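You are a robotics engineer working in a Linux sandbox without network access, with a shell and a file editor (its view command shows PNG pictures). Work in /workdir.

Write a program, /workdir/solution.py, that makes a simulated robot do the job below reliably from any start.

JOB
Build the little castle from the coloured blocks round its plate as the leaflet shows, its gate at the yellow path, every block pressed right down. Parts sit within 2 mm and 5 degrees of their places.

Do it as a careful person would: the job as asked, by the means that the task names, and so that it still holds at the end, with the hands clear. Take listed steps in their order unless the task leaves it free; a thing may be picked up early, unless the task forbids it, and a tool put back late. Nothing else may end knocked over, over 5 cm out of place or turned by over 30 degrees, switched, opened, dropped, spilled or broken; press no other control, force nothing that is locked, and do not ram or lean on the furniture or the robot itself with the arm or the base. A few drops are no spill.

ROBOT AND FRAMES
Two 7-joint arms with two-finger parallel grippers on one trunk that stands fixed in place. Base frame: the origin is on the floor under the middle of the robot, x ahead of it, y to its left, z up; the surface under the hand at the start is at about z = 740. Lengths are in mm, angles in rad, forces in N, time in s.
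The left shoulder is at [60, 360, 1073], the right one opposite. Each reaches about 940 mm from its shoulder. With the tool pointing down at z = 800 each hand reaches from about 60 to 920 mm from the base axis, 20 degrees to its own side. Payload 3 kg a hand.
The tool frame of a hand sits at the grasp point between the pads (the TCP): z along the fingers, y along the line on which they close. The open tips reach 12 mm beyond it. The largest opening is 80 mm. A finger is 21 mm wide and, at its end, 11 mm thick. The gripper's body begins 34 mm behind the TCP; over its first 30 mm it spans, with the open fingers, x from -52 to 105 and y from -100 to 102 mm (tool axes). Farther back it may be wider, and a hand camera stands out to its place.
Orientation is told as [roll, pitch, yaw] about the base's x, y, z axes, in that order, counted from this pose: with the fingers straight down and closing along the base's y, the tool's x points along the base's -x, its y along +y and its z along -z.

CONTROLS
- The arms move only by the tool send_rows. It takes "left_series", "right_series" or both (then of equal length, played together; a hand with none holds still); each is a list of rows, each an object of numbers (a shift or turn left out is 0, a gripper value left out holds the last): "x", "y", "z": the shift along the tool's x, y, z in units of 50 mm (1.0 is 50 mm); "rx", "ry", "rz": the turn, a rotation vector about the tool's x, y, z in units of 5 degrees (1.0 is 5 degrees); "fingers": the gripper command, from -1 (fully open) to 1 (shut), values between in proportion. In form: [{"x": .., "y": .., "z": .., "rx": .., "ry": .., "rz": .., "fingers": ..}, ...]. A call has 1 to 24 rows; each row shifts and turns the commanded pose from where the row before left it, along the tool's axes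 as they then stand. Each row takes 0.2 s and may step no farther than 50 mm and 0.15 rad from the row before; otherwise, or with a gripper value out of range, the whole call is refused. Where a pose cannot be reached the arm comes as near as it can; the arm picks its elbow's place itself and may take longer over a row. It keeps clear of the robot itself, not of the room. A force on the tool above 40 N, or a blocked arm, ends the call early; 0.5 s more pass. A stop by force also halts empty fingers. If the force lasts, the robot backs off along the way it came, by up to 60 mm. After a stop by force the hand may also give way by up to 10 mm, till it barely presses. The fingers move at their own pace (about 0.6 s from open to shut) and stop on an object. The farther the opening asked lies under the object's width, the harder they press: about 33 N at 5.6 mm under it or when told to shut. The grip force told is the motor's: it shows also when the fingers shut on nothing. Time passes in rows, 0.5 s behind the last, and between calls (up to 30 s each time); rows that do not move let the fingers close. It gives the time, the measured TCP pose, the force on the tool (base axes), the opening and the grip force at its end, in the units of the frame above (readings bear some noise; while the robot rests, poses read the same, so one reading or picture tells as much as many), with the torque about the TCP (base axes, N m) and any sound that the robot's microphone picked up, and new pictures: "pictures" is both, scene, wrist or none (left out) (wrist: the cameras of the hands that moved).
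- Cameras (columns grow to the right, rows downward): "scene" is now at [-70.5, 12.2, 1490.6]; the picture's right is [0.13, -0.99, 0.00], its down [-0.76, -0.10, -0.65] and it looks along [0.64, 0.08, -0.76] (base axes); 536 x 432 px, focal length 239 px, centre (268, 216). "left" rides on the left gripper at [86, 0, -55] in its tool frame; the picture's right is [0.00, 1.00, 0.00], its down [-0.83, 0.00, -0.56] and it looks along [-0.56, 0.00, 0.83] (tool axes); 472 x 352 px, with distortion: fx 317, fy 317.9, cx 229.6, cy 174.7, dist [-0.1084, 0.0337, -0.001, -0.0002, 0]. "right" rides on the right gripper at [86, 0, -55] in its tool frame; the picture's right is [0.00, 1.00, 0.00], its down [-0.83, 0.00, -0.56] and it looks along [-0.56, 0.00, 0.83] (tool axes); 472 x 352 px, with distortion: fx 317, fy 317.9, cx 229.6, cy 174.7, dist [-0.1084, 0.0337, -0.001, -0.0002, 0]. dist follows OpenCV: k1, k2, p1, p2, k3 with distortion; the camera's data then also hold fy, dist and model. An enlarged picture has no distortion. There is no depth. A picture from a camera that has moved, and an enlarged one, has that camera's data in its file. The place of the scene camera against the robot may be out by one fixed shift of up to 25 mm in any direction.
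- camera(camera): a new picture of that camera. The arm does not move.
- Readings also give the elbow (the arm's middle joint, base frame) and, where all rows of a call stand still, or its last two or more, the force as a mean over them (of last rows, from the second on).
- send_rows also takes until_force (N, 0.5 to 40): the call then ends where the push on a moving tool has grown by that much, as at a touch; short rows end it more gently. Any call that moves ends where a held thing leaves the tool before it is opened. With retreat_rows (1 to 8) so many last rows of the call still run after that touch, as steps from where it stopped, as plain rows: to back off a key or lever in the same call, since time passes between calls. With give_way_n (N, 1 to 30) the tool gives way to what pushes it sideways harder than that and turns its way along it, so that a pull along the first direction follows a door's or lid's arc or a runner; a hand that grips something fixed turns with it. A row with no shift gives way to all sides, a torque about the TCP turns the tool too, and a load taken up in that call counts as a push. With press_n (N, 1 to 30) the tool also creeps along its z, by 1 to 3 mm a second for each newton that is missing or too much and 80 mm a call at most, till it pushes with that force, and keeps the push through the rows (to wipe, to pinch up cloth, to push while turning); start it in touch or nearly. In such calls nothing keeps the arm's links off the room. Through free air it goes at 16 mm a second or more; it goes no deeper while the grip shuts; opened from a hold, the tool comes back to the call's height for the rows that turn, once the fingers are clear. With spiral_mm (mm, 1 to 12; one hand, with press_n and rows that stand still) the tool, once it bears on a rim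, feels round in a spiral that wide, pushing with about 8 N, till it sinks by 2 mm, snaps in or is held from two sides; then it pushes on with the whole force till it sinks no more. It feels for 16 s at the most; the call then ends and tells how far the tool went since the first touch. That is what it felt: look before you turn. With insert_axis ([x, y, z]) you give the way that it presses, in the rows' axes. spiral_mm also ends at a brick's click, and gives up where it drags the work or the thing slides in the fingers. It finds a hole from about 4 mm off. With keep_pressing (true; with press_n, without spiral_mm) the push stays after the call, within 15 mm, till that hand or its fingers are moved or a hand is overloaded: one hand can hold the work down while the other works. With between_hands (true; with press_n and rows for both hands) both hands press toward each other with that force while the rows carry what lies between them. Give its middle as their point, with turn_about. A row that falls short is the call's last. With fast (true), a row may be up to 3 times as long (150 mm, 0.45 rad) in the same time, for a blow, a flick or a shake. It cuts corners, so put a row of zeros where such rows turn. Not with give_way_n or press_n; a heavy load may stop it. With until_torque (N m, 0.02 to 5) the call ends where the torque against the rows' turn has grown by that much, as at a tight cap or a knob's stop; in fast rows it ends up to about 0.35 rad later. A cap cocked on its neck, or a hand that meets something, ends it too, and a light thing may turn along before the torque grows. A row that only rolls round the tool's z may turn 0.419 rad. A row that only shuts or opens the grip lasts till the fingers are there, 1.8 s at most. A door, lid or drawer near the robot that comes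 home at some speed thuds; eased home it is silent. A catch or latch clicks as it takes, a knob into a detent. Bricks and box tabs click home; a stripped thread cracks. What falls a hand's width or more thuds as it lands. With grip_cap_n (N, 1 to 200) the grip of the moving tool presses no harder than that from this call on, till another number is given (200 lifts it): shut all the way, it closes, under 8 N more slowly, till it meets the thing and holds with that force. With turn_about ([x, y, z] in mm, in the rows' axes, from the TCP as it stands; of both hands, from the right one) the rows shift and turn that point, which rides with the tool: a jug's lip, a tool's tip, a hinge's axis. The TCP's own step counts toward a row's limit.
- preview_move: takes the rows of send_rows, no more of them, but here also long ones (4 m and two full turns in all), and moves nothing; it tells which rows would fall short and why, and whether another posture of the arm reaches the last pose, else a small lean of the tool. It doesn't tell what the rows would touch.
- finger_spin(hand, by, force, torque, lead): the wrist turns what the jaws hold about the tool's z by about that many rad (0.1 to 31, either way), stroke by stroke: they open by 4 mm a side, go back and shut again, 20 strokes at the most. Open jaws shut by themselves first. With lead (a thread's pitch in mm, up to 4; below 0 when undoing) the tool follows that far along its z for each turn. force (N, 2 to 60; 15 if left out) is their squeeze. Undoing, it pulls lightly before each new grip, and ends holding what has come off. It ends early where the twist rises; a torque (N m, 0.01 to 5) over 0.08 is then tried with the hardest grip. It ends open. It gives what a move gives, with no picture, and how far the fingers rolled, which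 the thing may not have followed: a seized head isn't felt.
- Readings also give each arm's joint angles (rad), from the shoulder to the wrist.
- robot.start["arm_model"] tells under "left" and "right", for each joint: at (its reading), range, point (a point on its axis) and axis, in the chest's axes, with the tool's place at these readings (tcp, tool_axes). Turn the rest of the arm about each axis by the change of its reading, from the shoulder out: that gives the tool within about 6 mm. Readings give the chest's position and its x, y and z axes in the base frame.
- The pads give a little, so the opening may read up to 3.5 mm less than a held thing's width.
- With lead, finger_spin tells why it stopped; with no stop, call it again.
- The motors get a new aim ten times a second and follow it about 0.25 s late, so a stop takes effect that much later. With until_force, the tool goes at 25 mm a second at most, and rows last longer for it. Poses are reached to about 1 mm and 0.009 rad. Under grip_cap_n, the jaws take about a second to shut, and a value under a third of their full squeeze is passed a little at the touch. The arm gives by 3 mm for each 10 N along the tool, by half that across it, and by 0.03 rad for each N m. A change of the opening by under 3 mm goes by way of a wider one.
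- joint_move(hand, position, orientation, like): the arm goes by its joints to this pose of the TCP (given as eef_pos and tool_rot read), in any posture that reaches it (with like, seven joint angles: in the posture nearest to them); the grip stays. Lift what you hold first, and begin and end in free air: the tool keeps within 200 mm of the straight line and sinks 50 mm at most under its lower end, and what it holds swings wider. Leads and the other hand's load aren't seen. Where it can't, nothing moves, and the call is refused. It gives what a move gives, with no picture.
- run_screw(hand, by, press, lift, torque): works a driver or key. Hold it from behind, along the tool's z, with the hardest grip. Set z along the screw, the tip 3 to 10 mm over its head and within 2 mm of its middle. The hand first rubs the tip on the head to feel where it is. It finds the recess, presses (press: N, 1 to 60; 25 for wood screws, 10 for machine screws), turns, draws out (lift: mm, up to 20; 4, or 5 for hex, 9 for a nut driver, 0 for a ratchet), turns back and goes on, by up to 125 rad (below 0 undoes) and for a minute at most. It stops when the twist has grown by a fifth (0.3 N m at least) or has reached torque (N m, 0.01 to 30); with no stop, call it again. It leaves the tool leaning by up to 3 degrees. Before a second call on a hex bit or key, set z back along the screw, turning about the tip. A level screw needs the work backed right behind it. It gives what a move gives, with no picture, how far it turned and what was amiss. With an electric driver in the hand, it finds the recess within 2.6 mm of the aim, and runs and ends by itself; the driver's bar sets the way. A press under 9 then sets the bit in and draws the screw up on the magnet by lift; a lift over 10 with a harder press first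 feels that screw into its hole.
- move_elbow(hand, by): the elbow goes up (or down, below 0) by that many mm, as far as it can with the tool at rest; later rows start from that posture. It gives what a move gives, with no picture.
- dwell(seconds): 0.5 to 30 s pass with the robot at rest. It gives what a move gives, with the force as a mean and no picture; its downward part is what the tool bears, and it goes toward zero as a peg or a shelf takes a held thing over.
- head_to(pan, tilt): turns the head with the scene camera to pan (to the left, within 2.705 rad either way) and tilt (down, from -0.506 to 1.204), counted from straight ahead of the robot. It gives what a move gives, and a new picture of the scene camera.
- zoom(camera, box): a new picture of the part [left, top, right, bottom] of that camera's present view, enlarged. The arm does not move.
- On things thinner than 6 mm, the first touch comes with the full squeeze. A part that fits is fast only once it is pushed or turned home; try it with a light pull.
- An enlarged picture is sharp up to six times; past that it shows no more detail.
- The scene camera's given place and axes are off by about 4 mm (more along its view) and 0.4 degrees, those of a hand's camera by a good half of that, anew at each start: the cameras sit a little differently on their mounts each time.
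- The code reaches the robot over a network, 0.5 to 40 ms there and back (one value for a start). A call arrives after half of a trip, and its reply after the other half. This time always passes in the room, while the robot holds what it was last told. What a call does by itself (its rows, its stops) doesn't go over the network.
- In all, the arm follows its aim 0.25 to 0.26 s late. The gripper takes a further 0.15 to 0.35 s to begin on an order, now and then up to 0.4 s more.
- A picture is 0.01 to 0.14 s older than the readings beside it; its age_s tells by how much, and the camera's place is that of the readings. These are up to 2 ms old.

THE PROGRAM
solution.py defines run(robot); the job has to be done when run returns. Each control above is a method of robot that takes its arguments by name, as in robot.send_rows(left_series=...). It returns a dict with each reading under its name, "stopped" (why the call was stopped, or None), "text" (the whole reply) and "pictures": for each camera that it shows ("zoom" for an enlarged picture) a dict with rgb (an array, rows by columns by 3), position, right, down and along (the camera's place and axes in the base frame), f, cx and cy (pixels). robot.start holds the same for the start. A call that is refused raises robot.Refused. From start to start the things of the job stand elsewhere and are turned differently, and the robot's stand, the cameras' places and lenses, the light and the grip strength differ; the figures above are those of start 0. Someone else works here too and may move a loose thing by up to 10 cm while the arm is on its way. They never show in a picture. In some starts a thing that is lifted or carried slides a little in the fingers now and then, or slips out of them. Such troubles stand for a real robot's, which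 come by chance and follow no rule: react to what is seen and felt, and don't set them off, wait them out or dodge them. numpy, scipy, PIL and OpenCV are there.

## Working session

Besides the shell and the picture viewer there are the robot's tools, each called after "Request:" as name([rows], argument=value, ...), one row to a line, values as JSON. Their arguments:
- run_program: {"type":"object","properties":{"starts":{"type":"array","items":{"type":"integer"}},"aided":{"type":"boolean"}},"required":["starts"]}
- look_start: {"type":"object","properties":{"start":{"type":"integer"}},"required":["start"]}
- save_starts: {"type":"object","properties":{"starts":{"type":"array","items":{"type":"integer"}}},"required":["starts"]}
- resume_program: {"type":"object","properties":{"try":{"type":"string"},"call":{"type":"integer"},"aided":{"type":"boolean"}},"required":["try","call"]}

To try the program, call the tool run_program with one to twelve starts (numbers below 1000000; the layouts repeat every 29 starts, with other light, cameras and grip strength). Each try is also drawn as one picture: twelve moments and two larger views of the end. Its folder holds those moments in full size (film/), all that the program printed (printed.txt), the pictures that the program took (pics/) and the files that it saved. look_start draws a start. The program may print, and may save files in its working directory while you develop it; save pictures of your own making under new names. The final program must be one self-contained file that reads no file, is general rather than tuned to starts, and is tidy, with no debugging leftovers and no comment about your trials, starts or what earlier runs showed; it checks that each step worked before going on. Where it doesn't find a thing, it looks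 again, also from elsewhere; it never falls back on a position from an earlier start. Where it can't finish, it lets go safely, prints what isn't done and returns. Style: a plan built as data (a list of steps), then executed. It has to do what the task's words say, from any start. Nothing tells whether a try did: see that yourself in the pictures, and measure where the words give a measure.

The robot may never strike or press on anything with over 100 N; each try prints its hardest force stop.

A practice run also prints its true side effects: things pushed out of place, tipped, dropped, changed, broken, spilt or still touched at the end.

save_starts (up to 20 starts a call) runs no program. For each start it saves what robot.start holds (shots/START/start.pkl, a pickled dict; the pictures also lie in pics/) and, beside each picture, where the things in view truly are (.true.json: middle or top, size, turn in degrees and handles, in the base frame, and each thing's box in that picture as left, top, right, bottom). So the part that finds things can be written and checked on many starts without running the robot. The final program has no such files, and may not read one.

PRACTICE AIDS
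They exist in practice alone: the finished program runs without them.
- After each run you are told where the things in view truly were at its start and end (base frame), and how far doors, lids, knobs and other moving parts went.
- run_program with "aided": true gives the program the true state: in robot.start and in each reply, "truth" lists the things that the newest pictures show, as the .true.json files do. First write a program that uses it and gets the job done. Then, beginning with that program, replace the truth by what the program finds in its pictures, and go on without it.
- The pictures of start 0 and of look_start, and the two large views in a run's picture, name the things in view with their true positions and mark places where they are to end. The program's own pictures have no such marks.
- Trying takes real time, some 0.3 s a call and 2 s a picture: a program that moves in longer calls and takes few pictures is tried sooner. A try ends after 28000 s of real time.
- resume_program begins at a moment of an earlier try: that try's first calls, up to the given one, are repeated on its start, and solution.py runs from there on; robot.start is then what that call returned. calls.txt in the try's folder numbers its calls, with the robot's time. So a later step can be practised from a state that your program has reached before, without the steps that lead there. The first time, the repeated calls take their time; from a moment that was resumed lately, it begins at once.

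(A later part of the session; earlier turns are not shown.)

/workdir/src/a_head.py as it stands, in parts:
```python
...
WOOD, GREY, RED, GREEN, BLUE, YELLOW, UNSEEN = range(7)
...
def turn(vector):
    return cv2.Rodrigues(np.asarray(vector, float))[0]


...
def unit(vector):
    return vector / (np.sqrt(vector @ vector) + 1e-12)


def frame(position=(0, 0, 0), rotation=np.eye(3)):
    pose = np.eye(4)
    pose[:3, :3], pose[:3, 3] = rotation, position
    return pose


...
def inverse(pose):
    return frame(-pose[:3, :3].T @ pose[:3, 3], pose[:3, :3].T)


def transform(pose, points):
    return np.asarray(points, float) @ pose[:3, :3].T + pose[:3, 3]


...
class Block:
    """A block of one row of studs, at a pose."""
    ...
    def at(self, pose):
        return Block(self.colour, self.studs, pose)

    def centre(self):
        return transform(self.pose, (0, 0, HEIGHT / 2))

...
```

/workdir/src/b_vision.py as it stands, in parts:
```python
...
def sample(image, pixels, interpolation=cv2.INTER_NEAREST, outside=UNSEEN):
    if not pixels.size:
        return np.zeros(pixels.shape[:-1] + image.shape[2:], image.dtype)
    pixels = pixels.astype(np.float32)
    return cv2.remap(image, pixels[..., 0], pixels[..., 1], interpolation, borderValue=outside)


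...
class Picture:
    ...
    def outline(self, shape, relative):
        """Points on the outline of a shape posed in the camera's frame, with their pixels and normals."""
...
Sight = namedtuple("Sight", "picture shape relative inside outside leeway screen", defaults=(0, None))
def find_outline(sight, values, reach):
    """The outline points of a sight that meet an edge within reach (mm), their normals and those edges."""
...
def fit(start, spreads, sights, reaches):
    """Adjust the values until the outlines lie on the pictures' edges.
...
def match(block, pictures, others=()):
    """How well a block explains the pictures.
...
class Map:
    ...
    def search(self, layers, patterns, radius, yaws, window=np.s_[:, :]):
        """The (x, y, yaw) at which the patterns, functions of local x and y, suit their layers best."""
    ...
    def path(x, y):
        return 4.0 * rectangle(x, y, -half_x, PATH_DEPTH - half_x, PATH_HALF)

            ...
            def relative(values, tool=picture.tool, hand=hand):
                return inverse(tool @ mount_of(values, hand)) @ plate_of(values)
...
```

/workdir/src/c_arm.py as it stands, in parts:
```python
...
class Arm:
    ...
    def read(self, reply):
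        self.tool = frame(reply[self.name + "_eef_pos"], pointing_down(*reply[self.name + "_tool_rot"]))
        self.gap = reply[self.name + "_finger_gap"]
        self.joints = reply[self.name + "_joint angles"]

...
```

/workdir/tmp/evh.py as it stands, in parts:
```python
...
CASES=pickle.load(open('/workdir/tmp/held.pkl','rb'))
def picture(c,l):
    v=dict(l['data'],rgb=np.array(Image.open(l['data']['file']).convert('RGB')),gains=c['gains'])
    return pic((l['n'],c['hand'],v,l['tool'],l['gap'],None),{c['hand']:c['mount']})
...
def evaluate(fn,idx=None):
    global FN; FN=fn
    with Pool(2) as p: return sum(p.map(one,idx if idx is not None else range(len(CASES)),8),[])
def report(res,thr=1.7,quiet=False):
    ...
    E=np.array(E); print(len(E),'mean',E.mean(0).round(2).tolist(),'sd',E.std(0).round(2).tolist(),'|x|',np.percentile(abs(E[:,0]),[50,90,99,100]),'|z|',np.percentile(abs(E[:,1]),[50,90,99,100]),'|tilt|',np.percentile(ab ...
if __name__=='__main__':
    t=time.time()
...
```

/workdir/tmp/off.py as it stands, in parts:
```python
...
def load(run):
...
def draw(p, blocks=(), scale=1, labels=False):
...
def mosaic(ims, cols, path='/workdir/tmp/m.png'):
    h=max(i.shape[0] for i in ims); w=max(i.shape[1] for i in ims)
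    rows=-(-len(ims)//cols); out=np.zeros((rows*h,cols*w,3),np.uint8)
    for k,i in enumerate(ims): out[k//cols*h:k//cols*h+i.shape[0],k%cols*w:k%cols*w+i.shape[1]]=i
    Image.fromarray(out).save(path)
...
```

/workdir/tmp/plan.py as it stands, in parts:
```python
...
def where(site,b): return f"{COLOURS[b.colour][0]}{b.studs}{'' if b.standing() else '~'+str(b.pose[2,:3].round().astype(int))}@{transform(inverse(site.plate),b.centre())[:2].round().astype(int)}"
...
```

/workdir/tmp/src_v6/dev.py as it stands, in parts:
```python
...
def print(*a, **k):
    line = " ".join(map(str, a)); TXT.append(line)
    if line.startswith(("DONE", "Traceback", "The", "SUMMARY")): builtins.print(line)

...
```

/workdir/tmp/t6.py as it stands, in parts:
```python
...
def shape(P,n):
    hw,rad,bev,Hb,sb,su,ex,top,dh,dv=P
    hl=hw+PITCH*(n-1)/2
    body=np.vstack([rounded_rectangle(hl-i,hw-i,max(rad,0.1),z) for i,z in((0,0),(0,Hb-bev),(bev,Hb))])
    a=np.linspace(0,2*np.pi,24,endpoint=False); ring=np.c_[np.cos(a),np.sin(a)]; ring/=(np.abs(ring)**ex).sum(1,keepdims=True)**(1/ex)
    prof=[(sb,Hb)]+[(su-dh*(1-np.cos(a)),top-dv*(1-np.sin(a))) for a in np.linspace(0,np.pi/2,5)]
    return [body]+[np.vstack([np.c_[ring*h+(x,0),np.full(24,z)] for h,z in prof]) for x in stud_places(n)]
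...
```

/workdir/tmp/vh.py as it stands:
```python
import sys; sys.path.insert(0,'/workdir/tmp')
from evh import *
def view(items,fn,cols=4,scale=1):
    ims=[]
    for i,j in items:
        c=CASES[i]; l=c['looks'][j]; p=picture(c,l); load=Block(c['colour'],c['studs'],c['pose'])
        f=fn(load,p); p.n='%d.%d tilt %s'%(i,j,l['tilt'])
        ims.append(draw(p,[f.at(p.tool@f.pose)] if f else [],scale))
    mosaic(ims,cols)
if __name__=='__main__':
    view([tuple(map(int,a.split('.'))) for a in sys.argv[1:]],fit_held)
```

View /workdir/tmp/m.png

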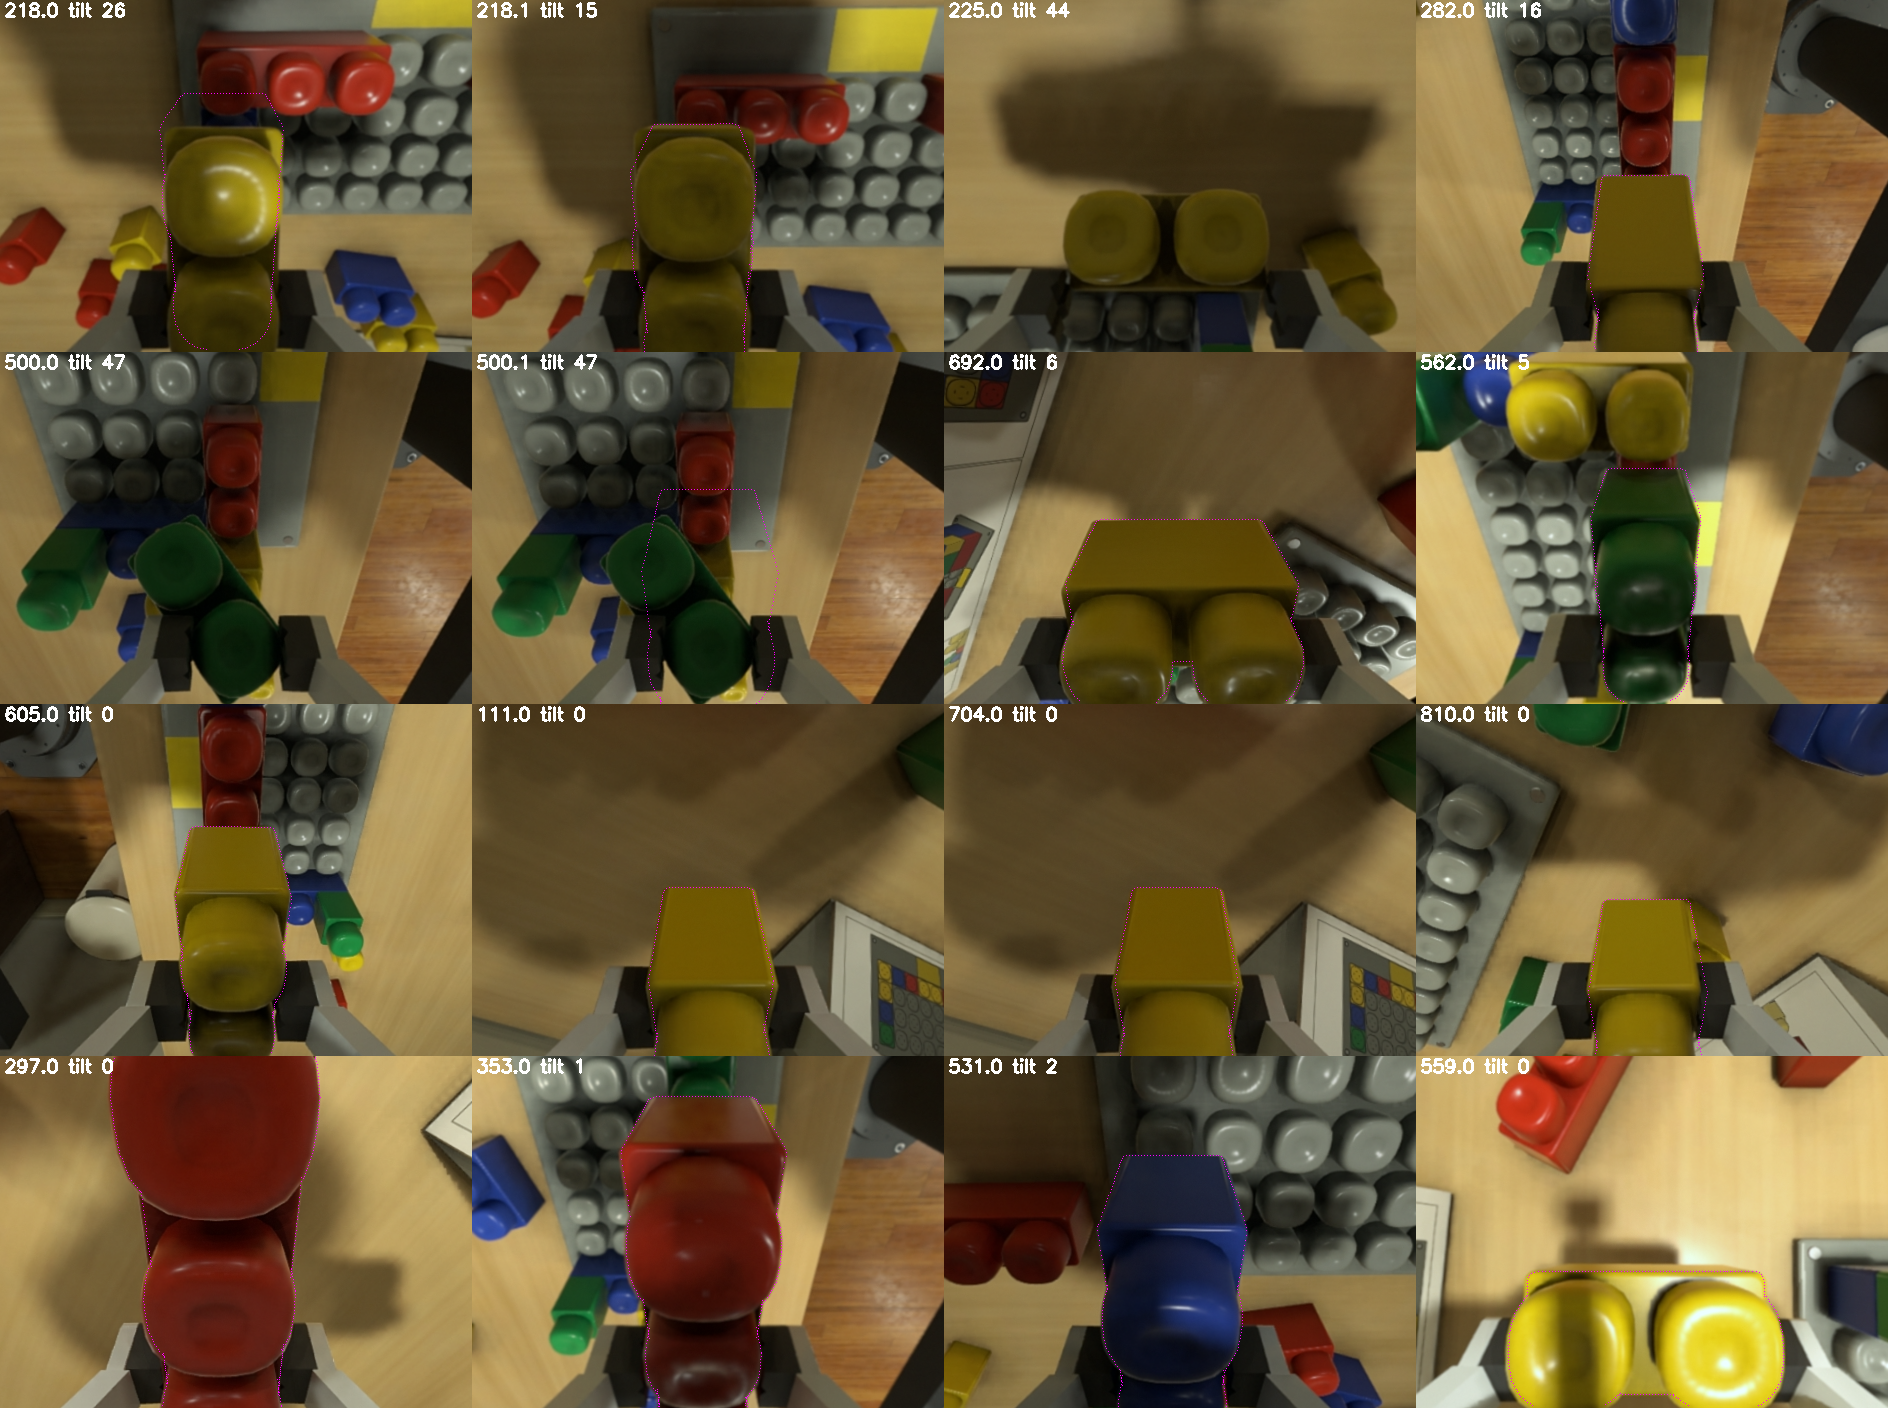

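```bash
cd /workdir; python3 - <<'E'
import glob,re
n=0;first=0
for f in sorted(glob.glob('runs/*/dev.txt')):
    if int(f[5:8])<19: continue
    L=open(f).read().split('\n')
    seq=[];on=False
    for l in L:
        if 'FINAL' in l and 'None' not in l: seq=[l[:90]];on=True
        elif on and re.search(r"load |until_force': (16|30)\.0|release|!!|tamp",l):
            seq.append(re.sub(r"t=\S+ (left|right) \d+ rows \{'until_force': ",'',l).replace('stopped in row','')[:150])
            if 'release' in l or '!!' in l:
                on=False
                k=sum(' 16.0}' in s or ' 30.0}' in s for s in seq); 
                if k: n+=1
                if k>1 or (k and '!!' in l): print(f.split('/')[1]); print('\n'.join(seq))
print(n)
E
```

```text
019_start37
 #112 move 1.4s FINAL left blue3 c=[664.2 110.4 769. ] yaw 105.7 grasp [ 0.  0. 36.] lean 
  #124 load True shift [ 0.25  0.   -0.43] pitch -0.1 | truth three d=[-1.6 -0.2  0.7] dyaw -0.3 tilt 0
   #130 16.0} -> [521.8 -44.7 801.6] [0.0, -0.002, -0.005] F=[ 0.5 -0.1  0.1] gap 32.1 elbow z 1285 |  9 (left hand): touch
  #132 load True shift [ 0.04 -0.   -0.16] pitch 1.0 | truth three d=[-1.2 -0.1  0.6] dyaw -0.3 tilt 1
   #138 16.0} -> [522.  -45.2 802. ] [-0.002, -0.01, -0.004] F=[ 0.1  0.  -0.1] gap 32.1 elbow z 1283 |  8 (left hand): touch
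  #140 load True shift [-0.02 -0.   -0.08] pitch 0.4 | truth three d=[-0.7  0.4  0.8] dyaw -0.2 tilt 1
   #146 16.0} -> [518.1 -44.6 784.1] [-0.004, -0.024, 0.0] F=[ 2.   0.2 -0.2] gap 32.1 elbow z 1278 |  19 (left hand): touch
  #146 release blue3 c=[515.4 -44.6 778.3] yaw 180.0
020_start69
 #524 move 1.1s FINAL right yellow2 c=[ 755.1 -580.   769. ] yaw 60.0 grasp [ 0.  0. 36.] 
  #532 load True shift [0.09 0.   3.84] pitch 3.4 | truth two-s d=[-0.3  0.6  0.9] dyaw 0.5 tilt 0
   #536 16.0} -> [ 568.5 -175.7  846. ] [0.0, -0.059, 0.0] F=[ 0.   0.  -0.4] gap 31.8 elbow z 1341 |  8 (right hand): touch
  #538 load True shift [0.45 0.   0.1 ] pitch 0.6 | truth two-s d=[-0.6  0.4  0.6] dyaw -0.1 tilt 1
   #543 16.0} -> [ 566.4 -175.2  828.9] [0.0, -0.073, 0.002] F=[-3.7 -0.9  2.1] gap 31.8 elbow z 1337 |  18 (right hand): touch
  #543 release yellow2 c=[ 566.8 -175.2  818.6] yaw 0.1
020_start76
 #397 move 2.2s FINAL left red3 c=[491.5 309.4 769. ] yaw -164.9 grasp [30.  0. 36.] lean 
  #408 load True shift [1.44 0.   4.46] pitch 4.3 | truth three d=[ 0.5  2.  -2.5] dyaw -0.4 tilt 0
   #412 16.0} -> [401.4 -10.2 802. ] [-0.002, -0.074, -1.569] F=[-0.4  0.4  0.5] gap 31.7 elbow z 1338 |  11 (left hand): touch
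   #413 30.0} -> [401.6 -11.6 800.1] [0.002, -0.08, -1.567] F=[-1.   0.9 -0.5] gap 31.7 elbow z 1334 |  13 (left hand): touch
  #415 load True shift [-1.55  0.   -4.72] pitch 4.1 | truth three d=[ 0.4  0.4 -0.9] dyaw 0.2 tilt 4
   #419 16.0} -> [400.5  -7.5 783.9] [0.002, -0.15, -1.574] F=[0.2 0.1 0.4] gap 31.7 elbow z 1325 |  19 (left hand): touch
  #419 release red3 c=[400.6  23.2 777. ] yaw -90.2
021_start101
 #96 move 1.4s FINAL right blue3 c=[ 659.1 -520.7  769. ] yaw 168.2 grasp [ 0.  0. 36.] le
  #106 load True shift [ 0.38  0.   -0.13] pitch 0.3 | truth three d=[-1.2  0.   0.4] dyaw -0.0 tilt 0
   #112 16.0} -> [ 568.2 -224.9  804.4] [0.002, -0.003, 0.0] F=[-0.4 -0.1 -0.5] gap 32.0 elbow z 1322 |  8 (right hand): touch
  #114 load True shift [ 0.06  0.   -0.05] pitch -0.1 | truth three d=[-0.7  0.2  0.6] dyaw 0.0 tilt 0
   #117 16.0} -> [ 566.2 -225.2  787.4] [-0.002, -0.003, -0.002] F=[-3.2 -1.2  2.1] gap 32.0 elbow z 1315 |  18 (right hand): touch
  #117 release blue3 c=[ 565.3 -225.2  778.3] yaw 179.9
021_start93
 #107 move 1.4s FINAL right blue3 c=[ 716.3 -434.3  769. ] yaw 65.0 grasp [ 0.  0. 36.] le
  #117 load True shift [ 0.41  0.   -0.42] pitch -0.1 | truth three d=[-1.5  0.5  0.2] dyaw 0.1 tilt 0
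   #121 16.0} -> [517.9 106.5 801.7] [0.002, 0.007, 0.003] F=[-0.7  0.8 -0.3] gap 31.6 elbow z 1255 |  8 (right hand): touch
  #123 load True shift [ 0.03  0.   -0.11] pitch 0.5 | truth three d=[-1.  -0.3  0.3] dyaw 0.1 tilt 1
   #128 16.0} -> [515.3 105.7 784.7] [-0.002, -0.007, -0.002] F=[-1.7 -1.1  0.8] gap 31.6 elbow z 1248 |  18 (right hand): touch
  #128 release blue3 c=[515.1 105.7 778.2] yaw -0.1
021_start96
 #69 move 1.6s FINAL left blue3 c=[710.8 162.2 769. ] yaw 128.6 grasp [ 0.  0. 36.] lean 0
  #81 load True shift [ 0.6   0.   -0.42] pitch -0.3 | truth three d=[-1.9  0.4  0.1] dyaw 0.4 tilt 0
   #85 16.0} -> [567.9   5.5 801.7] [-0.002, 0.002, 0.005] F=[-1.1  0.1  0.1] gap 31.8 elbow z 1281 |  8 (left hand): touch
  #87 load True shift [ 0.04 -0.   -0.11] pitch 0.8 | truth three d=[-1.4 -0.1 -0.2] dyaw 0.4 tilt 1
   #91 16.0} -> [565.5   5.7 784.9] [0.0, -0.009, 0.0] F=[-3.1  0.7  1.2] gap 31.8 elbow z 1274 |  18 (left hand): touch
  #91 release blue3 c=[565.2   5.7 778.5] yaw -180.0
021_start96
 #132 move 1.6s FINAL left red3 c=[510.3 308.3 769. ] yaw 147.6 grasp [-8.  0. 36.] lean 0
  #143 load True shift [0.09 0.   0.39] pitch -0.1 | truth three d=[-0.3  0.6  0.1] dyaw 0.5 tilt 0
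   #149 16.0} -> [501.2 -35.8 802.3] [-0.002, 0.003, -1.571] F=[-3.3 -1.2  0.9] gap 32.5 elbow z 1289 |  9 (left hand): touch
  #151 load True shift [-0.04  0.   -0.15] pitch 0.9 | truth three d=[-0.   1.   0.4] dyaw -0.0 tilt 1
   #156 16.0} -> [500.8 -33.1 785. ] [-0.002, -0.019, -1.571] F=[-4.9  1.   2.8] gap 32.5 elbow z 1282 |  18 (left hand): touch
  #156 release red3 c=[500.8 -26.5 778.1] yaw 90.0
030_start333
 #99 move 1.1s FINAL right blue3 c=[ 658.7 -521.4  769. ] yaw 168.2 grasp [ 0.  0. 36.] le
  #112 load True shift [ 0.39  0.   -0.03] pitch 0.6 | truth three d=[-0.2 -0.3 -0.5] dyaw 0.2 tilt 0
   #116 16.0} -> [ 567.7 -226.4  802.6] [-0.002, -0.006, 0.004] F=[-0.4 -1.  -0.8] gap 32.0 elbow z 1322 |  7 (right hand): touch
  #118 load True shift [-0.08  0.   -0.15] pitch 0.9 | truth three d=[-0.8  0.3 -0.4] dyaw 0.2 tilt 1
   #124 16.0} -> [ 565.2 -225.6  785.8] [0.0, -0.023, 0.002] F=[-2.3 -0.1  2.3] gap 32.0 elbow z 1316 |  20 (right hand): touch
  #124 release blue3 c=[ 566.1 -225.6  778.2] yaw -179.9
030_start422
 #166 move 1.0s FINAL right green1 c=[441.2 161.7 769. ] yaw 84.0 grasp [ 0.  0. 36.] lean
  #175 load True shift [ 0.39 -0.   -0.71] pitch 0.1 | truth one-s d=[-0.6  0.2  0.7] dyaw 0.2 tilt 0
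   #181 16.0} -> [602.2  58.4 842.1] [0.005, -0.005, 3.135] F=[-0.9 -0.1  1.7] gap 31.7 elbow z 1241 |  8 (right hand): touch
  #183 load True shift [ 0.34  0.   -0.66] pitch 0.4 | truth one-s d=[-0.1  0.2  0.9] dyaw -0.3 tilt 1
   #187 16.0} -> [601.   55.9 824.2] [-0.002, -0.009, -3.14] F=[-1.9 -1.6  0.4] gap 31.7 elbow z 1233 |  19 (right hand): touch
  #187 release green1 c=[600.3  55.9 819.1] yaw 90.1
032_start447
 #307 move 0.9s FINAL left green2 c=[753.2  93.  769. ] yaw 79.4 grasp [16.  0. 36.] lean 
  #320 load True shift [ 0.87  0.   -0.4 ] pitch 0.1 | truth two-s d=[-0.4  0.1  0.1] dyaw 0.7 tilt 0
   #326 16.0} -> [551.9 -13.1 839.6] [0.003, 0.002, -1.58] F=[ 0.7  0.  -1.1] gap 31.9 elbow z 1297 |  8 (left hand): touch
  #328 load True shift [-0.1   0.    0.23] pitch 1.7 | truth two-s d=[-0.4 -0.1  0.8] dyaw -0.5 tilt 2
   #332 16.0} -> [550.7 -11.  823.1] [0.0, -0.03, -1.571] F=[ 0.5 -1.2  0. ] gap 31.9 elbow z 1290 |  20 (left hand): touch
  #332 release green2 c=[550.7   6.5 818.2] yaw -90.0
032_start591
 #678 move 0.8s FINAL right red1 c=[ 774.9 -499.7  769. ] yaw 0.0 grasp [ 0.  0. 36.] lean
  #688 load True shift [0.13 0.   0.06] pitch 0.3 | truth one-s d=[ -0.6  -0.  113.3] dyaw -0.2 tilt 0
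   #694 16.0} -> [552.9  56.2 960.1] [-0.003, -0.007, -0.003] F=[ 0.  -1.  -0.3] gap 32.2 elbow z 1328 |  8 (right hand): touch
  #696 load True shift [ 1.15  0.   -0.81] pitch 1.0 | truth one-s d=[  2.7  -1.4 119.1] dyaw -0.2 tilt 0
   #702 16.0} -> [552.   55.9 943.9] [0.004, -0.033, -0.003] F=[-0.1  0.1  0.2] gap 32.2 elbow z 1329 |  23 (right hand): touch
  #702 release red1 c=[551.9  55.9 938.3] yaw -0.2
787
```

```bash
cd /workdir; cat > tmp/h1.py <<'E'
import sys; sys.path.insert(0,'/workdir/tmp')
from evh import *
import evh
SL=[i for i,c in enumerate(CASES) if any(l['true'] is not None and (np.linalg.norm((l['true']-transform(c['pose'],(0,0,29)))[[0,2]])>2.6 or l['tilt']>2) for l in c['looks'])]
rng=np.random.default_rng(0)
NORM=[111,231,559,704,747,297,420,858,860]+[int(i) for i in rng.choice(len(CASES),130,replace=False)]
IDX=sorted(set(SL+NORM))
def make(stud=True,sp=(0.15,0.3,1,0.01),bonus=1.25,downs=(0,5,10,15,20,25),swings=(0,-0.12,0.12,-0.25,0.25,-0.4,0.4),dbg=False):
  def fn(load, picture):
    middle, fall = load.centre(), unit(-picture.tool[2, :3] * (1, 0, 1))
    def pose_of(values):
        return frame(middle + (values[0], values[1], 0) + values[2] * fall, turn((0, values[3], 0))) @ frame(-middle) @ load.pose
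    view = inverse(picture.camera) @ picture.tool
    nearest = min(load.shape[1:], key=lambda part: np.linalg.norm(transform(view @ load.pose, part.mean(0))))
    sights = [Sight(picture, shape, lambda values: view @ pose_of(values), [load.colour, WOOD], None) for shape in ([load.shape,[nearest]] if stud else [load.shape])]
    best = (70, load.pose)
    for down, swing in itertools.product(downs, swings):
        values, agreeing = fit((0, 0, down, swing), sp, sights, (3, 2, 1, 1))
        _, pixels, normals = picture.outline(load.shape, sights[0].relative(values))
        within, beyond = sample(picture.labels, np.array([pixels - 4 * normals, pixels + 4 * normals])) == load.colour
        merit = (agreeing + (within & ~beyond).sum()) * (bonus if down == swing == 0 else 1)
        if dbg: print(down,swing,values[:3],'%.1f'%np.degrees(values[3]),agreeing,(within & ~beyond).sum(),len(pixels))
        best = max(best, (merit, pose_of(values * (1, 0, 1, 1))), key=lambda pair: pair[0])
    return load.at(best[1]) if match(load.at(picture.tool @ best[1]), [picture]).fill > 0.9 else None
  return fn
if __name__=='__main__':
    print(len(SL),len(IDX))
    for kw in (dict(stud=False),dict(stud=True)):
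        t=time.time(); print('---',kw); report(evaluate(make(**kw),IDX)); print(time.time()-t)
E
python3 tmp/h1.py
```

```text
21 158
--- {'stud': False}
218.0 030_start106 #262 yellow2 lean 0 err [ 1.8 -0.1] true move [-2.3 11. ] tilt 23.2 true 26 swing -23.2
225.0 030_start106 #443 yellow2 lean 8 err [3.7 4.6] true move [-6.8 19.2] tilt 23.7 true 44 swing -23.7
282.0 030_start333 #544 yellow2 lean 0 err [-0.4  3.1] true move [0.4 8.5] tilt 22.8 true 16 swing 22.9
297.0 030_start336 #404 red4 lean 8 no truth but fitted
420.0 032_start336 #356 red4 lean 8 no truth but fitted
429.0 032_start447 #64 yellow2 lean 8 err [ 0.2 -0.8] true move [-0.4  0.4] tilt 1.2 true 4 swing -1.3
500.0 032_start587 #312 green2 lean 0 NONE true move [-17.1  -9.9  24.2] tilt 47 gap 28.8
500.1 032_start587 #316 green2 lean 0 NONE true move [-16.9 -10.2  23.7] tilt 47 gap 28.7
500.2 032_start587 #320 green2 lean 0 NONE true move [-30.3 -11.5  24.5] tilt 74 gap 27.7
559.0 032_start591 #330 yellow2 lean 38 err [ 0.1 -0.5] true move [0.3 0.3] tilt 7.1 true 0 swing -6.6
779.0 033_start621 #565 yellow2 lean 23 err [ 1.  -1.4] true move [-0.6  2. ] tilt 0.3 true 4 swing 0.4
810.0 035_start646 #92 yellow1 lean 0 err [ 2.6 -4.1] true move [-2.5  1.9] tilt 0.1 true 0 swing 0.4
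858.0 039_start336 #387 red4 lean 7 no truth but fitted
152 mean [0.16, 0.1, 0.17] sd [0.62, 0.77, 1.95] |x| [0.3 1.  2.2 3.7] |z| [0.4 0.9 3.6 4.6] |tilt| [ 0.4  1.   6.9 20.3]
100.24019122123718
--- {'stud': True}
225.0 030_start106 #443 yellow2 lean 8 err [3.9 5.9] true move [-6.8 19.2] tilt 25.2 true 44 swing -25.2
282.0 030_start333 #544 yellow2 lean 0 err [-0.4  3.1] true move [0.4 8.5] tilt 23.4 true 16 swing 23.5
297.0 030_start336 #404 red4 lean 8 no truth but fitted
420.0 032_start336 #356 red4 lean 8 no truth but fitted
500.0 032_start587 #312 green2 lean 0 NONE true move [-17.1  -9.9  24.2] tilt 47 gap 28.8
500.1 032_start587 #316 green2 lean 0 NONE true move [-16.9 -10.2  23.7] tilt 47 gap 28.7
500.2 032_start587 #320 green2 lean 0 NONE true move [-30.3 -11.5  24.5] tilt 74 gap 27.7
559.0 032_start591 #330 yellow2 lean 38 err [-0.2 -0.3] true move [0.3 0.3] tilt 6.6 true 0 swing -6.1
692.0 033_start612 #186 yellow2 lean 0 err [1.6 0. ] true move [-1.8  9.9] tilt 8.9 true 6 swing -9.0
717.0 033_start615 #565 green2 lean 0 err [ 0.  -0.2] true move [0.  6.9] tilt 5.0 true 2 swing -4.6
756.0 033_start620 #536 yellow2 lean 38 err [0.1 0.5] true move [-0.2 -0.7] tilt 5.6 true 0 swing -5.7
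779.0 033_start621 #565 yellow2 lean 23 err [ 0.9 -1.5] true move [-0.6  2. ] tilt 0.8 true 4 swing -0.7
810.0 035_start646 #92 yellow1 lean 0 err [ 2.5 -1.1] true move [-2.5  1.9] tilt 6.9 true 0 swing -6.5
858.0 039_start336 #387 red4 lean 7 no truth but fitted
152 mean [0.14, 0.21, 0.47] sd [0.61, 0.78, 2.01] |x| [0.3 1.  2.  3.9] |z| [0.4 1.  2.7 5.9] |tilt| [ 0.5  1.7  7.1 18.8]
123.43758249282837
```

```bash
cd /workdir; cat > tmp/h2.py <<'E'
import sys; sys.path.insert(0,'/workdir/tmp')
from h1 import *
t=time.time(); res=evaluate(make(stud=False,downs=(0,-5,5,10,15,20,25),swings=(0,-0.15,0.15,-0.3,0.3,-0.5,0.5))); pickle.dump(res,open('/workdir/tmp/held_new.pkl','wb')); report(res,1.5); print(time.time()-t)
E
timeout 575 python3 tmp/h2.py
```

```text
98.0 021_start91 #274 yellow2 lean 0 err [ 1.6 -1.4] true move [-2.   0.3] tilt 1.2 true 0 swing -0.8
107.0 021_start91 #496 yellow2 lean 0 err [ 1.6 -0.8] true move [-2.  -0.3] tilt 0.4 true 1 swing -1.2
218.0 030_start106 #262 yellow2 lean 0 err [ 1.6 -1.4] true move [-2.3 11. ] tilt 28.4 true 26 swing -28.4
218.1 030_start106 #266 yellow2 lean 0 err [ 0.1 -0.5] true move [-0.8 10.9] tilt 19.7 true 15 swing -28.3
225.0 030_start106 #443 yellow2 lean 8 err [3.7 1.2] true move [-6.8 19.2] tilt 30.3 true 44 swing -30.3
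297.0 030_start336 #404 red4 lean 8 no truth but fitted
420.0 032_start336 #356 red4 lean 8 no truth but fitted
429.0 032_start447 #64 yellow2 lean 8 err [ 0.2 -0.8] true move [-0.4  0.4] tilt 1.2 true 4 swing -1.3
500.0 032_start587 #312 green2 lean 0 NONE true move [-17.1  -9.9  24.2] tilt 47 gap 28.8
500.1 032_start587 #316 green2 lean 0 NONE true move [-16.9 -10.2  23.7] tilt 47 gap 28.7
500.2 032_start587 #320 green2 lean 0 NONE true move [-30.3 -11.5  24.5] tilt 74 gap 27.7
559.0 032_start591 #330 yellow2 lean 38 err [ 0.5 -1.2] true move [0.3 0.3] tilt 3.9 true 0 swing -3.3
562.0 032_start591 #439 green2 lean 0 err [-0.3  0.2] true move [ 0.2 25.7] tilt 8.1 true 5 swing -8.3
692.0 033_start612 #186 yellow2 lean 0 err [ 1.5 -0.7] true move [-1.8  9.9] tilt 7.9 true 6 swing -8.1
756.0 033_start620 #536 yellow2 lean 38 err [0.3 0.1] true move [-0.2 -0.7] tilt 7.4 true 0 swing -7.5
779.0 033_start621 #565 yellow2 lean 23 err [ 1.  -1.4] true move [-0.6  2. ] tilt 0.3 true 4 swing 0.4
785.0 033_start622 #196 red3 lean 0 err [-0.7  2.6] true move [ 0.7 -0.7] tilt 0.4 true 0 swing 0.2
810.0 035_start646 #92 yellow1 lean 0 err [ 2.6 -4.1] true move [-2.5  1.9] tilt 0.1 true 0 swing 0.4
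858.0 039_start336 #387 red4 lean 7 no truth but fitted
861.0 039_start336 #456 blue2 lean 0 err [-1.   2.8] true move [ 1.  -0.2] tilt 0.4 true 0 swing -0.3
842 mean [0.13, 0.07, 0.34] sd [0.54, 0.55, 0.74] |x| [0.4 0.9 1.4 3.7] |z| [0.3 0.8 1.6 4.1] |tilt| [ 0.4  0.9  2.1 13.7]
495.42290234565735
```

```bash
cd /workdir; cat > tmp/h3.py <<'E'
import sys; sys.path.insert(0,'/workdir/tmp')
from h1 import *
import vh
fn=make(stud=False,downs=(0,5),swings=(0,0.15),dbg=True)
ims=[]
for i in (861,785,98,810):
    c=CASES[i]; l=c['looks'][0]; p=picture(c,l); load=Block(c['colour'],c['studs'],c['pose']); print(i,c['pose'][:3,3],l['line'])
    f=fn(load,p)
    im=draw(p,[f.at(p.tool@f.pose)],2)
    s=Sight(p,load.shape,lambda v:inverse(p.camera)@p.tool@f.pose,[load.colour,WOOD],None)
    pts,nor,edg,_=find_outline(s,None,2)
    for u,v in (edg+0.5)*2: cv2.circle(im,(int(u),int(v)),1,(0,255,255),-1)
    ims.append(im[100:,200:760])
mosaic(ims,4)
E
python3 tmp/h3.py
```

```text
861 [-2.5  0.  36.6]   #456 load True shift [-0.59  0.    3.74] pitch -0.5 | truth two-s d=[-0.1  1.6 -3.9] dyaw -0.1 tilt 0
0 0 [-0.1  0.2  2.6] -0.3 62 134 162
0 0.15 [ 0.1 -0.3  1. ] 8.1 66 147 164
5 0 [-0.3  0.2  3.1] -0.7 75 129 162
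5 0.15 [-0.1 -0.3  1.3] 8.2 67 144 163
785 [-7.9 -0.  36.4]   #196 load True shift [ 1.18  0.   -0.33] pitch 0.1 | truth three d=[-0.4 -0.4 -0.4] dyaw 0.2 tilt 0
0 0 [ 0.1 -0.2  1.9] 0.2 76 142 181
0 0.15 [-0.   0.4  1.9] 7.2 72 133 179
5 0 [-0.1 -0.3  2.4] 0.1 78 135 186
5 0.15 [-0.3  0.3  2.6] 7.2 75 132 180
98 [ 0.4  0.  37. ]   #274 load True shift [-1.22  0.    1.28] pitch 0.0 | truth two-s d=[-0.7  0.1 -1. ] dyaw -0.2 tilt 0
0 0 [-0.4 -0.1 -1.1] -0.8 81 140 164
0 0.15 [-0.2 -0.7 -3. ] 7.8 55 94 167
5 0 [-0.3 -0.2  5.9] -0.3 50 70 181
5 0.15 [-0.2 -0.3  7.1] 8.2 35 79 176
810 [-0.8 -0.  35.8]   #92 load True shift [ 0.35  0.   -2.81] pitch 0.5 | truth one-s d=[-1.3  2.7  4.7] dyaw -0.2 tilt 0
0 0 [ 0.1 -0.1 -2.2] 0.4 58 85 141
0 0.15 [-0.1 -0.   0.9] 8.2 28 52 145
5 0 [ 0.1 -0.1  6.4] 0.3 33 53 148
5 0.15 [-0.  -0.   6.5] 8.5 35 48 148
```

View /workdir/tmp/m.png

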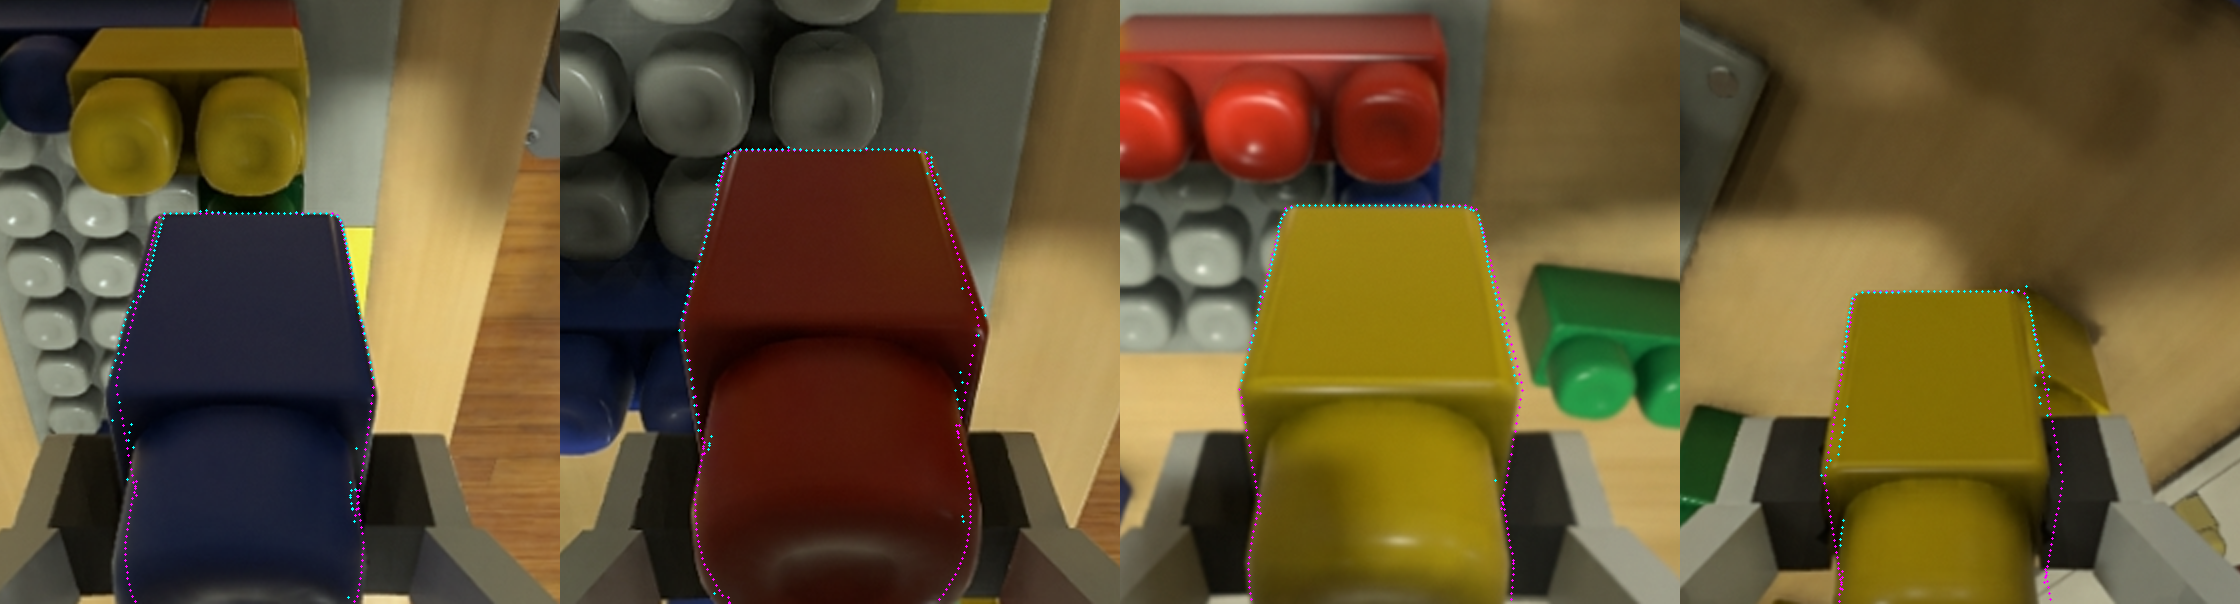

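```bash
cd /workdir; cat > tmp/h4.py <<'E'
import sys; sys.path.insert(0,'/workdir/tmp')
from h1 import *
DOWNS=(0,-5,5,10,15,20,25); SW=(0,-0.15,0.15,-0.3,0.3,-0.5,0.5)
def hyps(arg):
    i,d=arg
    c=CASES[i]; l=c['looks'][0]; p=picture(c,l); load=Block(c['colour'],c['studs'],frame((0,0,-d))@c['pose'])
    middle, fall = load.centre(), unit(-p.tool[2, :3] * (1, 0, 1))
    def pose_of(values):
        return frame(middle + (values[0], values[1], 0) + values[2] * fall, turn((0, values[3], 0))) @ frame(-middle) @ load.pose
    view = inverse(p.camera) @ p.tool
    nearest = min(load.shape[1:], key=lambda part: np.linalg.norm(transform(view @ load.pose, part.mean(0))))
    s=Sight(p, load.shape, lambda values: view @ pose_of(values), [load.colour, WOOD], None)
    out=[]
    for down,swing in itertools.product(DOWNS,SW):
        values, agreeing = fit((0, 0, down, swing), (0.15,0.3,1,0.01), [s], (3, 2, 1, 1))
        _, pixels, normals = p.outline(load.shape, s.relative(values))
        within, beyond = sample(p.labels, np.array([pixels - 4 * normals, pixels + 4 * normals])) == load.colour
        st=[]
        for part in (nearest,):
            _, px, nr = p.outline([part], s.relative(values))
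            a,b=sample(p.logs,np.array([px-2.5*nr,px+2.5*nr]),cv2.INTER_LINEAR)
            st.append(np.minimum(np.linalg.norm(a-b,axis=1)/0.3,1).sum())
        pose=pose_of(values*(1,0,1,1))
        e=transform(pose,(0,0,29))-l['true']; tilt=np.degrees(np.arccos(min((p.tool@pose)[2,2],1)))
        out.append((down,swing,values[2],values[3],agreeing,(within&~beyond).sum(),st[0],len(pixels),e[0],e[2],tilt-l['tilt']))
    return i,d,np.array(out)
if __name__=='__main__':
    ok=[i for i,c in enumerate(CASES) if c['lean']<0.05 and c['looks'][0]['true'] is not None and i not in SL]
    args=[(i,0) for i in SL if CASES[i]['looks'][0]['true'] is not None]+[(int(i),rng.uniform(3,15)) for i in rng.choice(ok,300,replace=False)]
    with Pool(2) as p: R=p.map(hyps,args,4)
    pickle.dump(R,open('/workdir/tmp/hyps.pkl','wb'))
E
time python3 tmp/h4.py; cat > tmp/h5.py <<'E'
import pickle,numpy as np
np.set_printoptions(precision=1,suppress=True,linewidth=200)
R=pickle.load(open('/workdir/tmp/hyps.pkl','rb'))
for ws in (0,0.5,1):
  for k in (0,0.3,0.6,1.0):
    E=[];real=[]
    for i,d,h in R:
        m=(h[:,4]+h[:,5]+ws*h[:,6])*np.exp(-k*abs(h[:,3]))*np.where((h[:,0]==0)&(h[:,1]==0),1.2,1)
        b=h[m.argmax()]
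        if d: E.append(b[8:])
        elif abs(b[10])>3 or abs(b[9])>2.5: real.append((i,round(b[9],1),round(b[10],1)))
    E=np.abs(E); print(ws,k,'tilt>3: %d >5: %d  z>3: %d'%((E[:,2]>3).sum(),(E[:,2]>5).sum(),(E[:,1]>3).sum()),[(i,float(a),float(b)) for i,a,b in real])
E
python3 tmp/h5.py
```

```text
0 0 tilt>3: 1 >5: 1  z>3: 0 [(225, 1.2, -13.7), (500, 0.1, -18.5), (562, 0.2, 3.1), (779, -1.4, -3.7), (810, -4.1, 0.1)]
0 0.3 tilt>3: 0 >5: 0  z>3: 0 [(225, 1.2, -13.7), (500, -2.5, -46.5), (562, 0.2, -3.5), (779, -1.4, -3.7), (810, -4.1, 0.1)]
0 0.6 tilt>3: 0 >5: 0  z>3: 0 [(225, 1.2, -13.7), (500, -2.5, -46.5), (562, 0.2, -3.5), (779, -1.4, -3.7), (810, -4.1, 0.1)]
0 1.0 tilt>3: 0 >5: 0  z>3: 0 [(225, 1.2, -13.7), (282, 0.5, -15.5), (500, -2.5, -46.5), (562, 0.2, -3.5), (779, -1.4, -3.7), (810, -4.1, 0.1)]
0.5 0 tilt>3: 0 >5: 0  z>3: 0 [(225, 1.2, -13.7), (500, 0.1, -18.5), (562, 0.2, 3.1), (779, -1.4, -3.7), (810, -4.1, 0.1)]
0.5 0.3 tilt>3: 0 >5: 0  z>3: 0 [(225, 1.2, -13.7), (500, -2.5, -46.5), (562, 0.2, -3.5), (779, -1.4, -3.7), (810, -4.1, 0.1)]
0.5 0.6 tilt>3: 0 >5: 0  z>3: 0 [(225, 1.2, -13.7), (500, -2.5, -46.5), (562, 0.2, -3.5), (779, -1.4, -3.7), (810, -4.1, 0.1)]
0.5 1.0 tilt>3: 0 >5: 0  z>3: 0 [(225, 1.2, -13.7), (282, 0.9, -15.8), (500, -2.5, -46.5), (562, 0.2, -3.5), (779, -1.4, -3.7), (810, -4.1, 0.1)]
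1 0 tilt>3: 0 >5: 0  z>3: 0 [(225, 1.2, -13.7), (500, 0.1, -18.5), (562, 0.2, 3.1), (779, -1.4, -3.7), (810, -0.9, 8.1)]
1 0.3 tilt>3: 0 >5: 0  z>3: 0 [(225, 1.2, -13.7), (500, -2.5, -46.5), (562, 0.2, -3.5), (779, -1.4, -3.7), (810, -4.1, 0.1)]
1 0.6 tilt>3: 0 >5: 0  z>3: 0 [(225, 1.2, -13.7), (500, -2.5, -46.5), (562, 0.2, -3.5), (779, -1.4, -3.7), (810, -4.1, 0.1)]
1 1.0 tilt>3: 0 >5: 0  z>3: 0 [(218, 7.4, -17.1), (225, 1.2, -13.7), (282, -0.1, -7.4), (500, -2.5, -46.5), (562, 0.2, -3.5), (779, -1.4, -3.7), (810, -4.1, 0.1)]
real	3m0.457s
user	5m30.123s
sys	0m2.023s
```

```bash
cd /workdir; python3 - <<'E'
import pickle,glob,numpy as np
out=[]
for d in sorted(glob.glob('runs/*/log.pkl')):
    log=pickle.load(open(d,'rb')); F={'left':[],'right':[]}
    for name,kw,r in log:
        if name=='send_rows' and not isinstance(r,str) and kw.get('until_force')==16:
            h='left' if 'left_series' in kw else 'right'; F[h].append(r[h+'_finger_force'])
    if F['left'] and F['right']: out.append((round(float(np.median(F['left']))),round(float(np.median(F['right']))),d.split('/')[1]))
print(sorted(out))
E
```

```text
[(20, 20, '016_start10'), (20, 20, '016_start8'), (20, 20, '033_start620'), (21, 21, '032_start591'), (21, 21, '035_start646'), (22, 22, '015_start11'), (22, 22, '016_start11'), (22, 22, '019_start32'), (22, 22, '030_start500'), (22, 22, '032_start584'), (22, 22, '033_start617'), (23, 23, '016_start12'), (23, 23, '021_start96'), (23, 23, '030_start96'), (24, 24, '021_start94'), (24, 24, '030_start336'), (24, 24, '032_start336'), (24, 24, '032_start587'), (24, 24, '039_start336'), (26, 26, '019_start37'), (27, 27, '021_start88'), (27, 27, '032_start479'), (27, 27, '033_start626'), (28, 28, '016_start15'), (28, 28, '020_start58'), (29, 29, '021_start103'), (29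, 29, '030_start106'), (29, 29, '030_start333'), (29, 29, '039_start333'), (30, 30, '032_start590'), (30, 30, '033_start611'), (31, 31, '021_start99'), (32, 32, '016_start1'), (32, 32, '021_start91'), (32, 32, '033_start615'), (33, 33, '015_start0'), (33, 33, '016_start0'), (33, 33, '016_start3'), (33, 33, '018_start0'), (33, 33, '019_start40'), (33, 33, '021_start100'), (33, 33, '033_start612'), (34, 34, '021_start93'), (36, 36, '016_start17'), (36, 36, '030_start447'), (36, 36, '032_start447'), (36, 36, '033_start622'), (37, 37, '030_start295'), (37, 37, '030_start380'), (37, 37, '032_start594'), (37, 37, '033_start621'), (38, 38, '016_start5'), (38, 38, '020_start69'), (38, 38, '021_start102'), (38, 38, '021_start97'), (38, 38, '032_start589'), (39, 39, '016_start2'), (39, 39, '020_start61'), (40, 40, '019_start47'), (41, 41, '016_start18'), (41, 41, '030_start304'), (42, 42, '020_start76'), (42, 42, '030_start414'), (42, 42, '030_start422'), (42, 42, '032_start596'), (42, 42, '032_start599'), (42, 42, '033_start614'), (44, 44, '021_start101'), (44, 44, '032_start595'), (44, 44, '033_start627'), (45, 45, '033_start609')]
```

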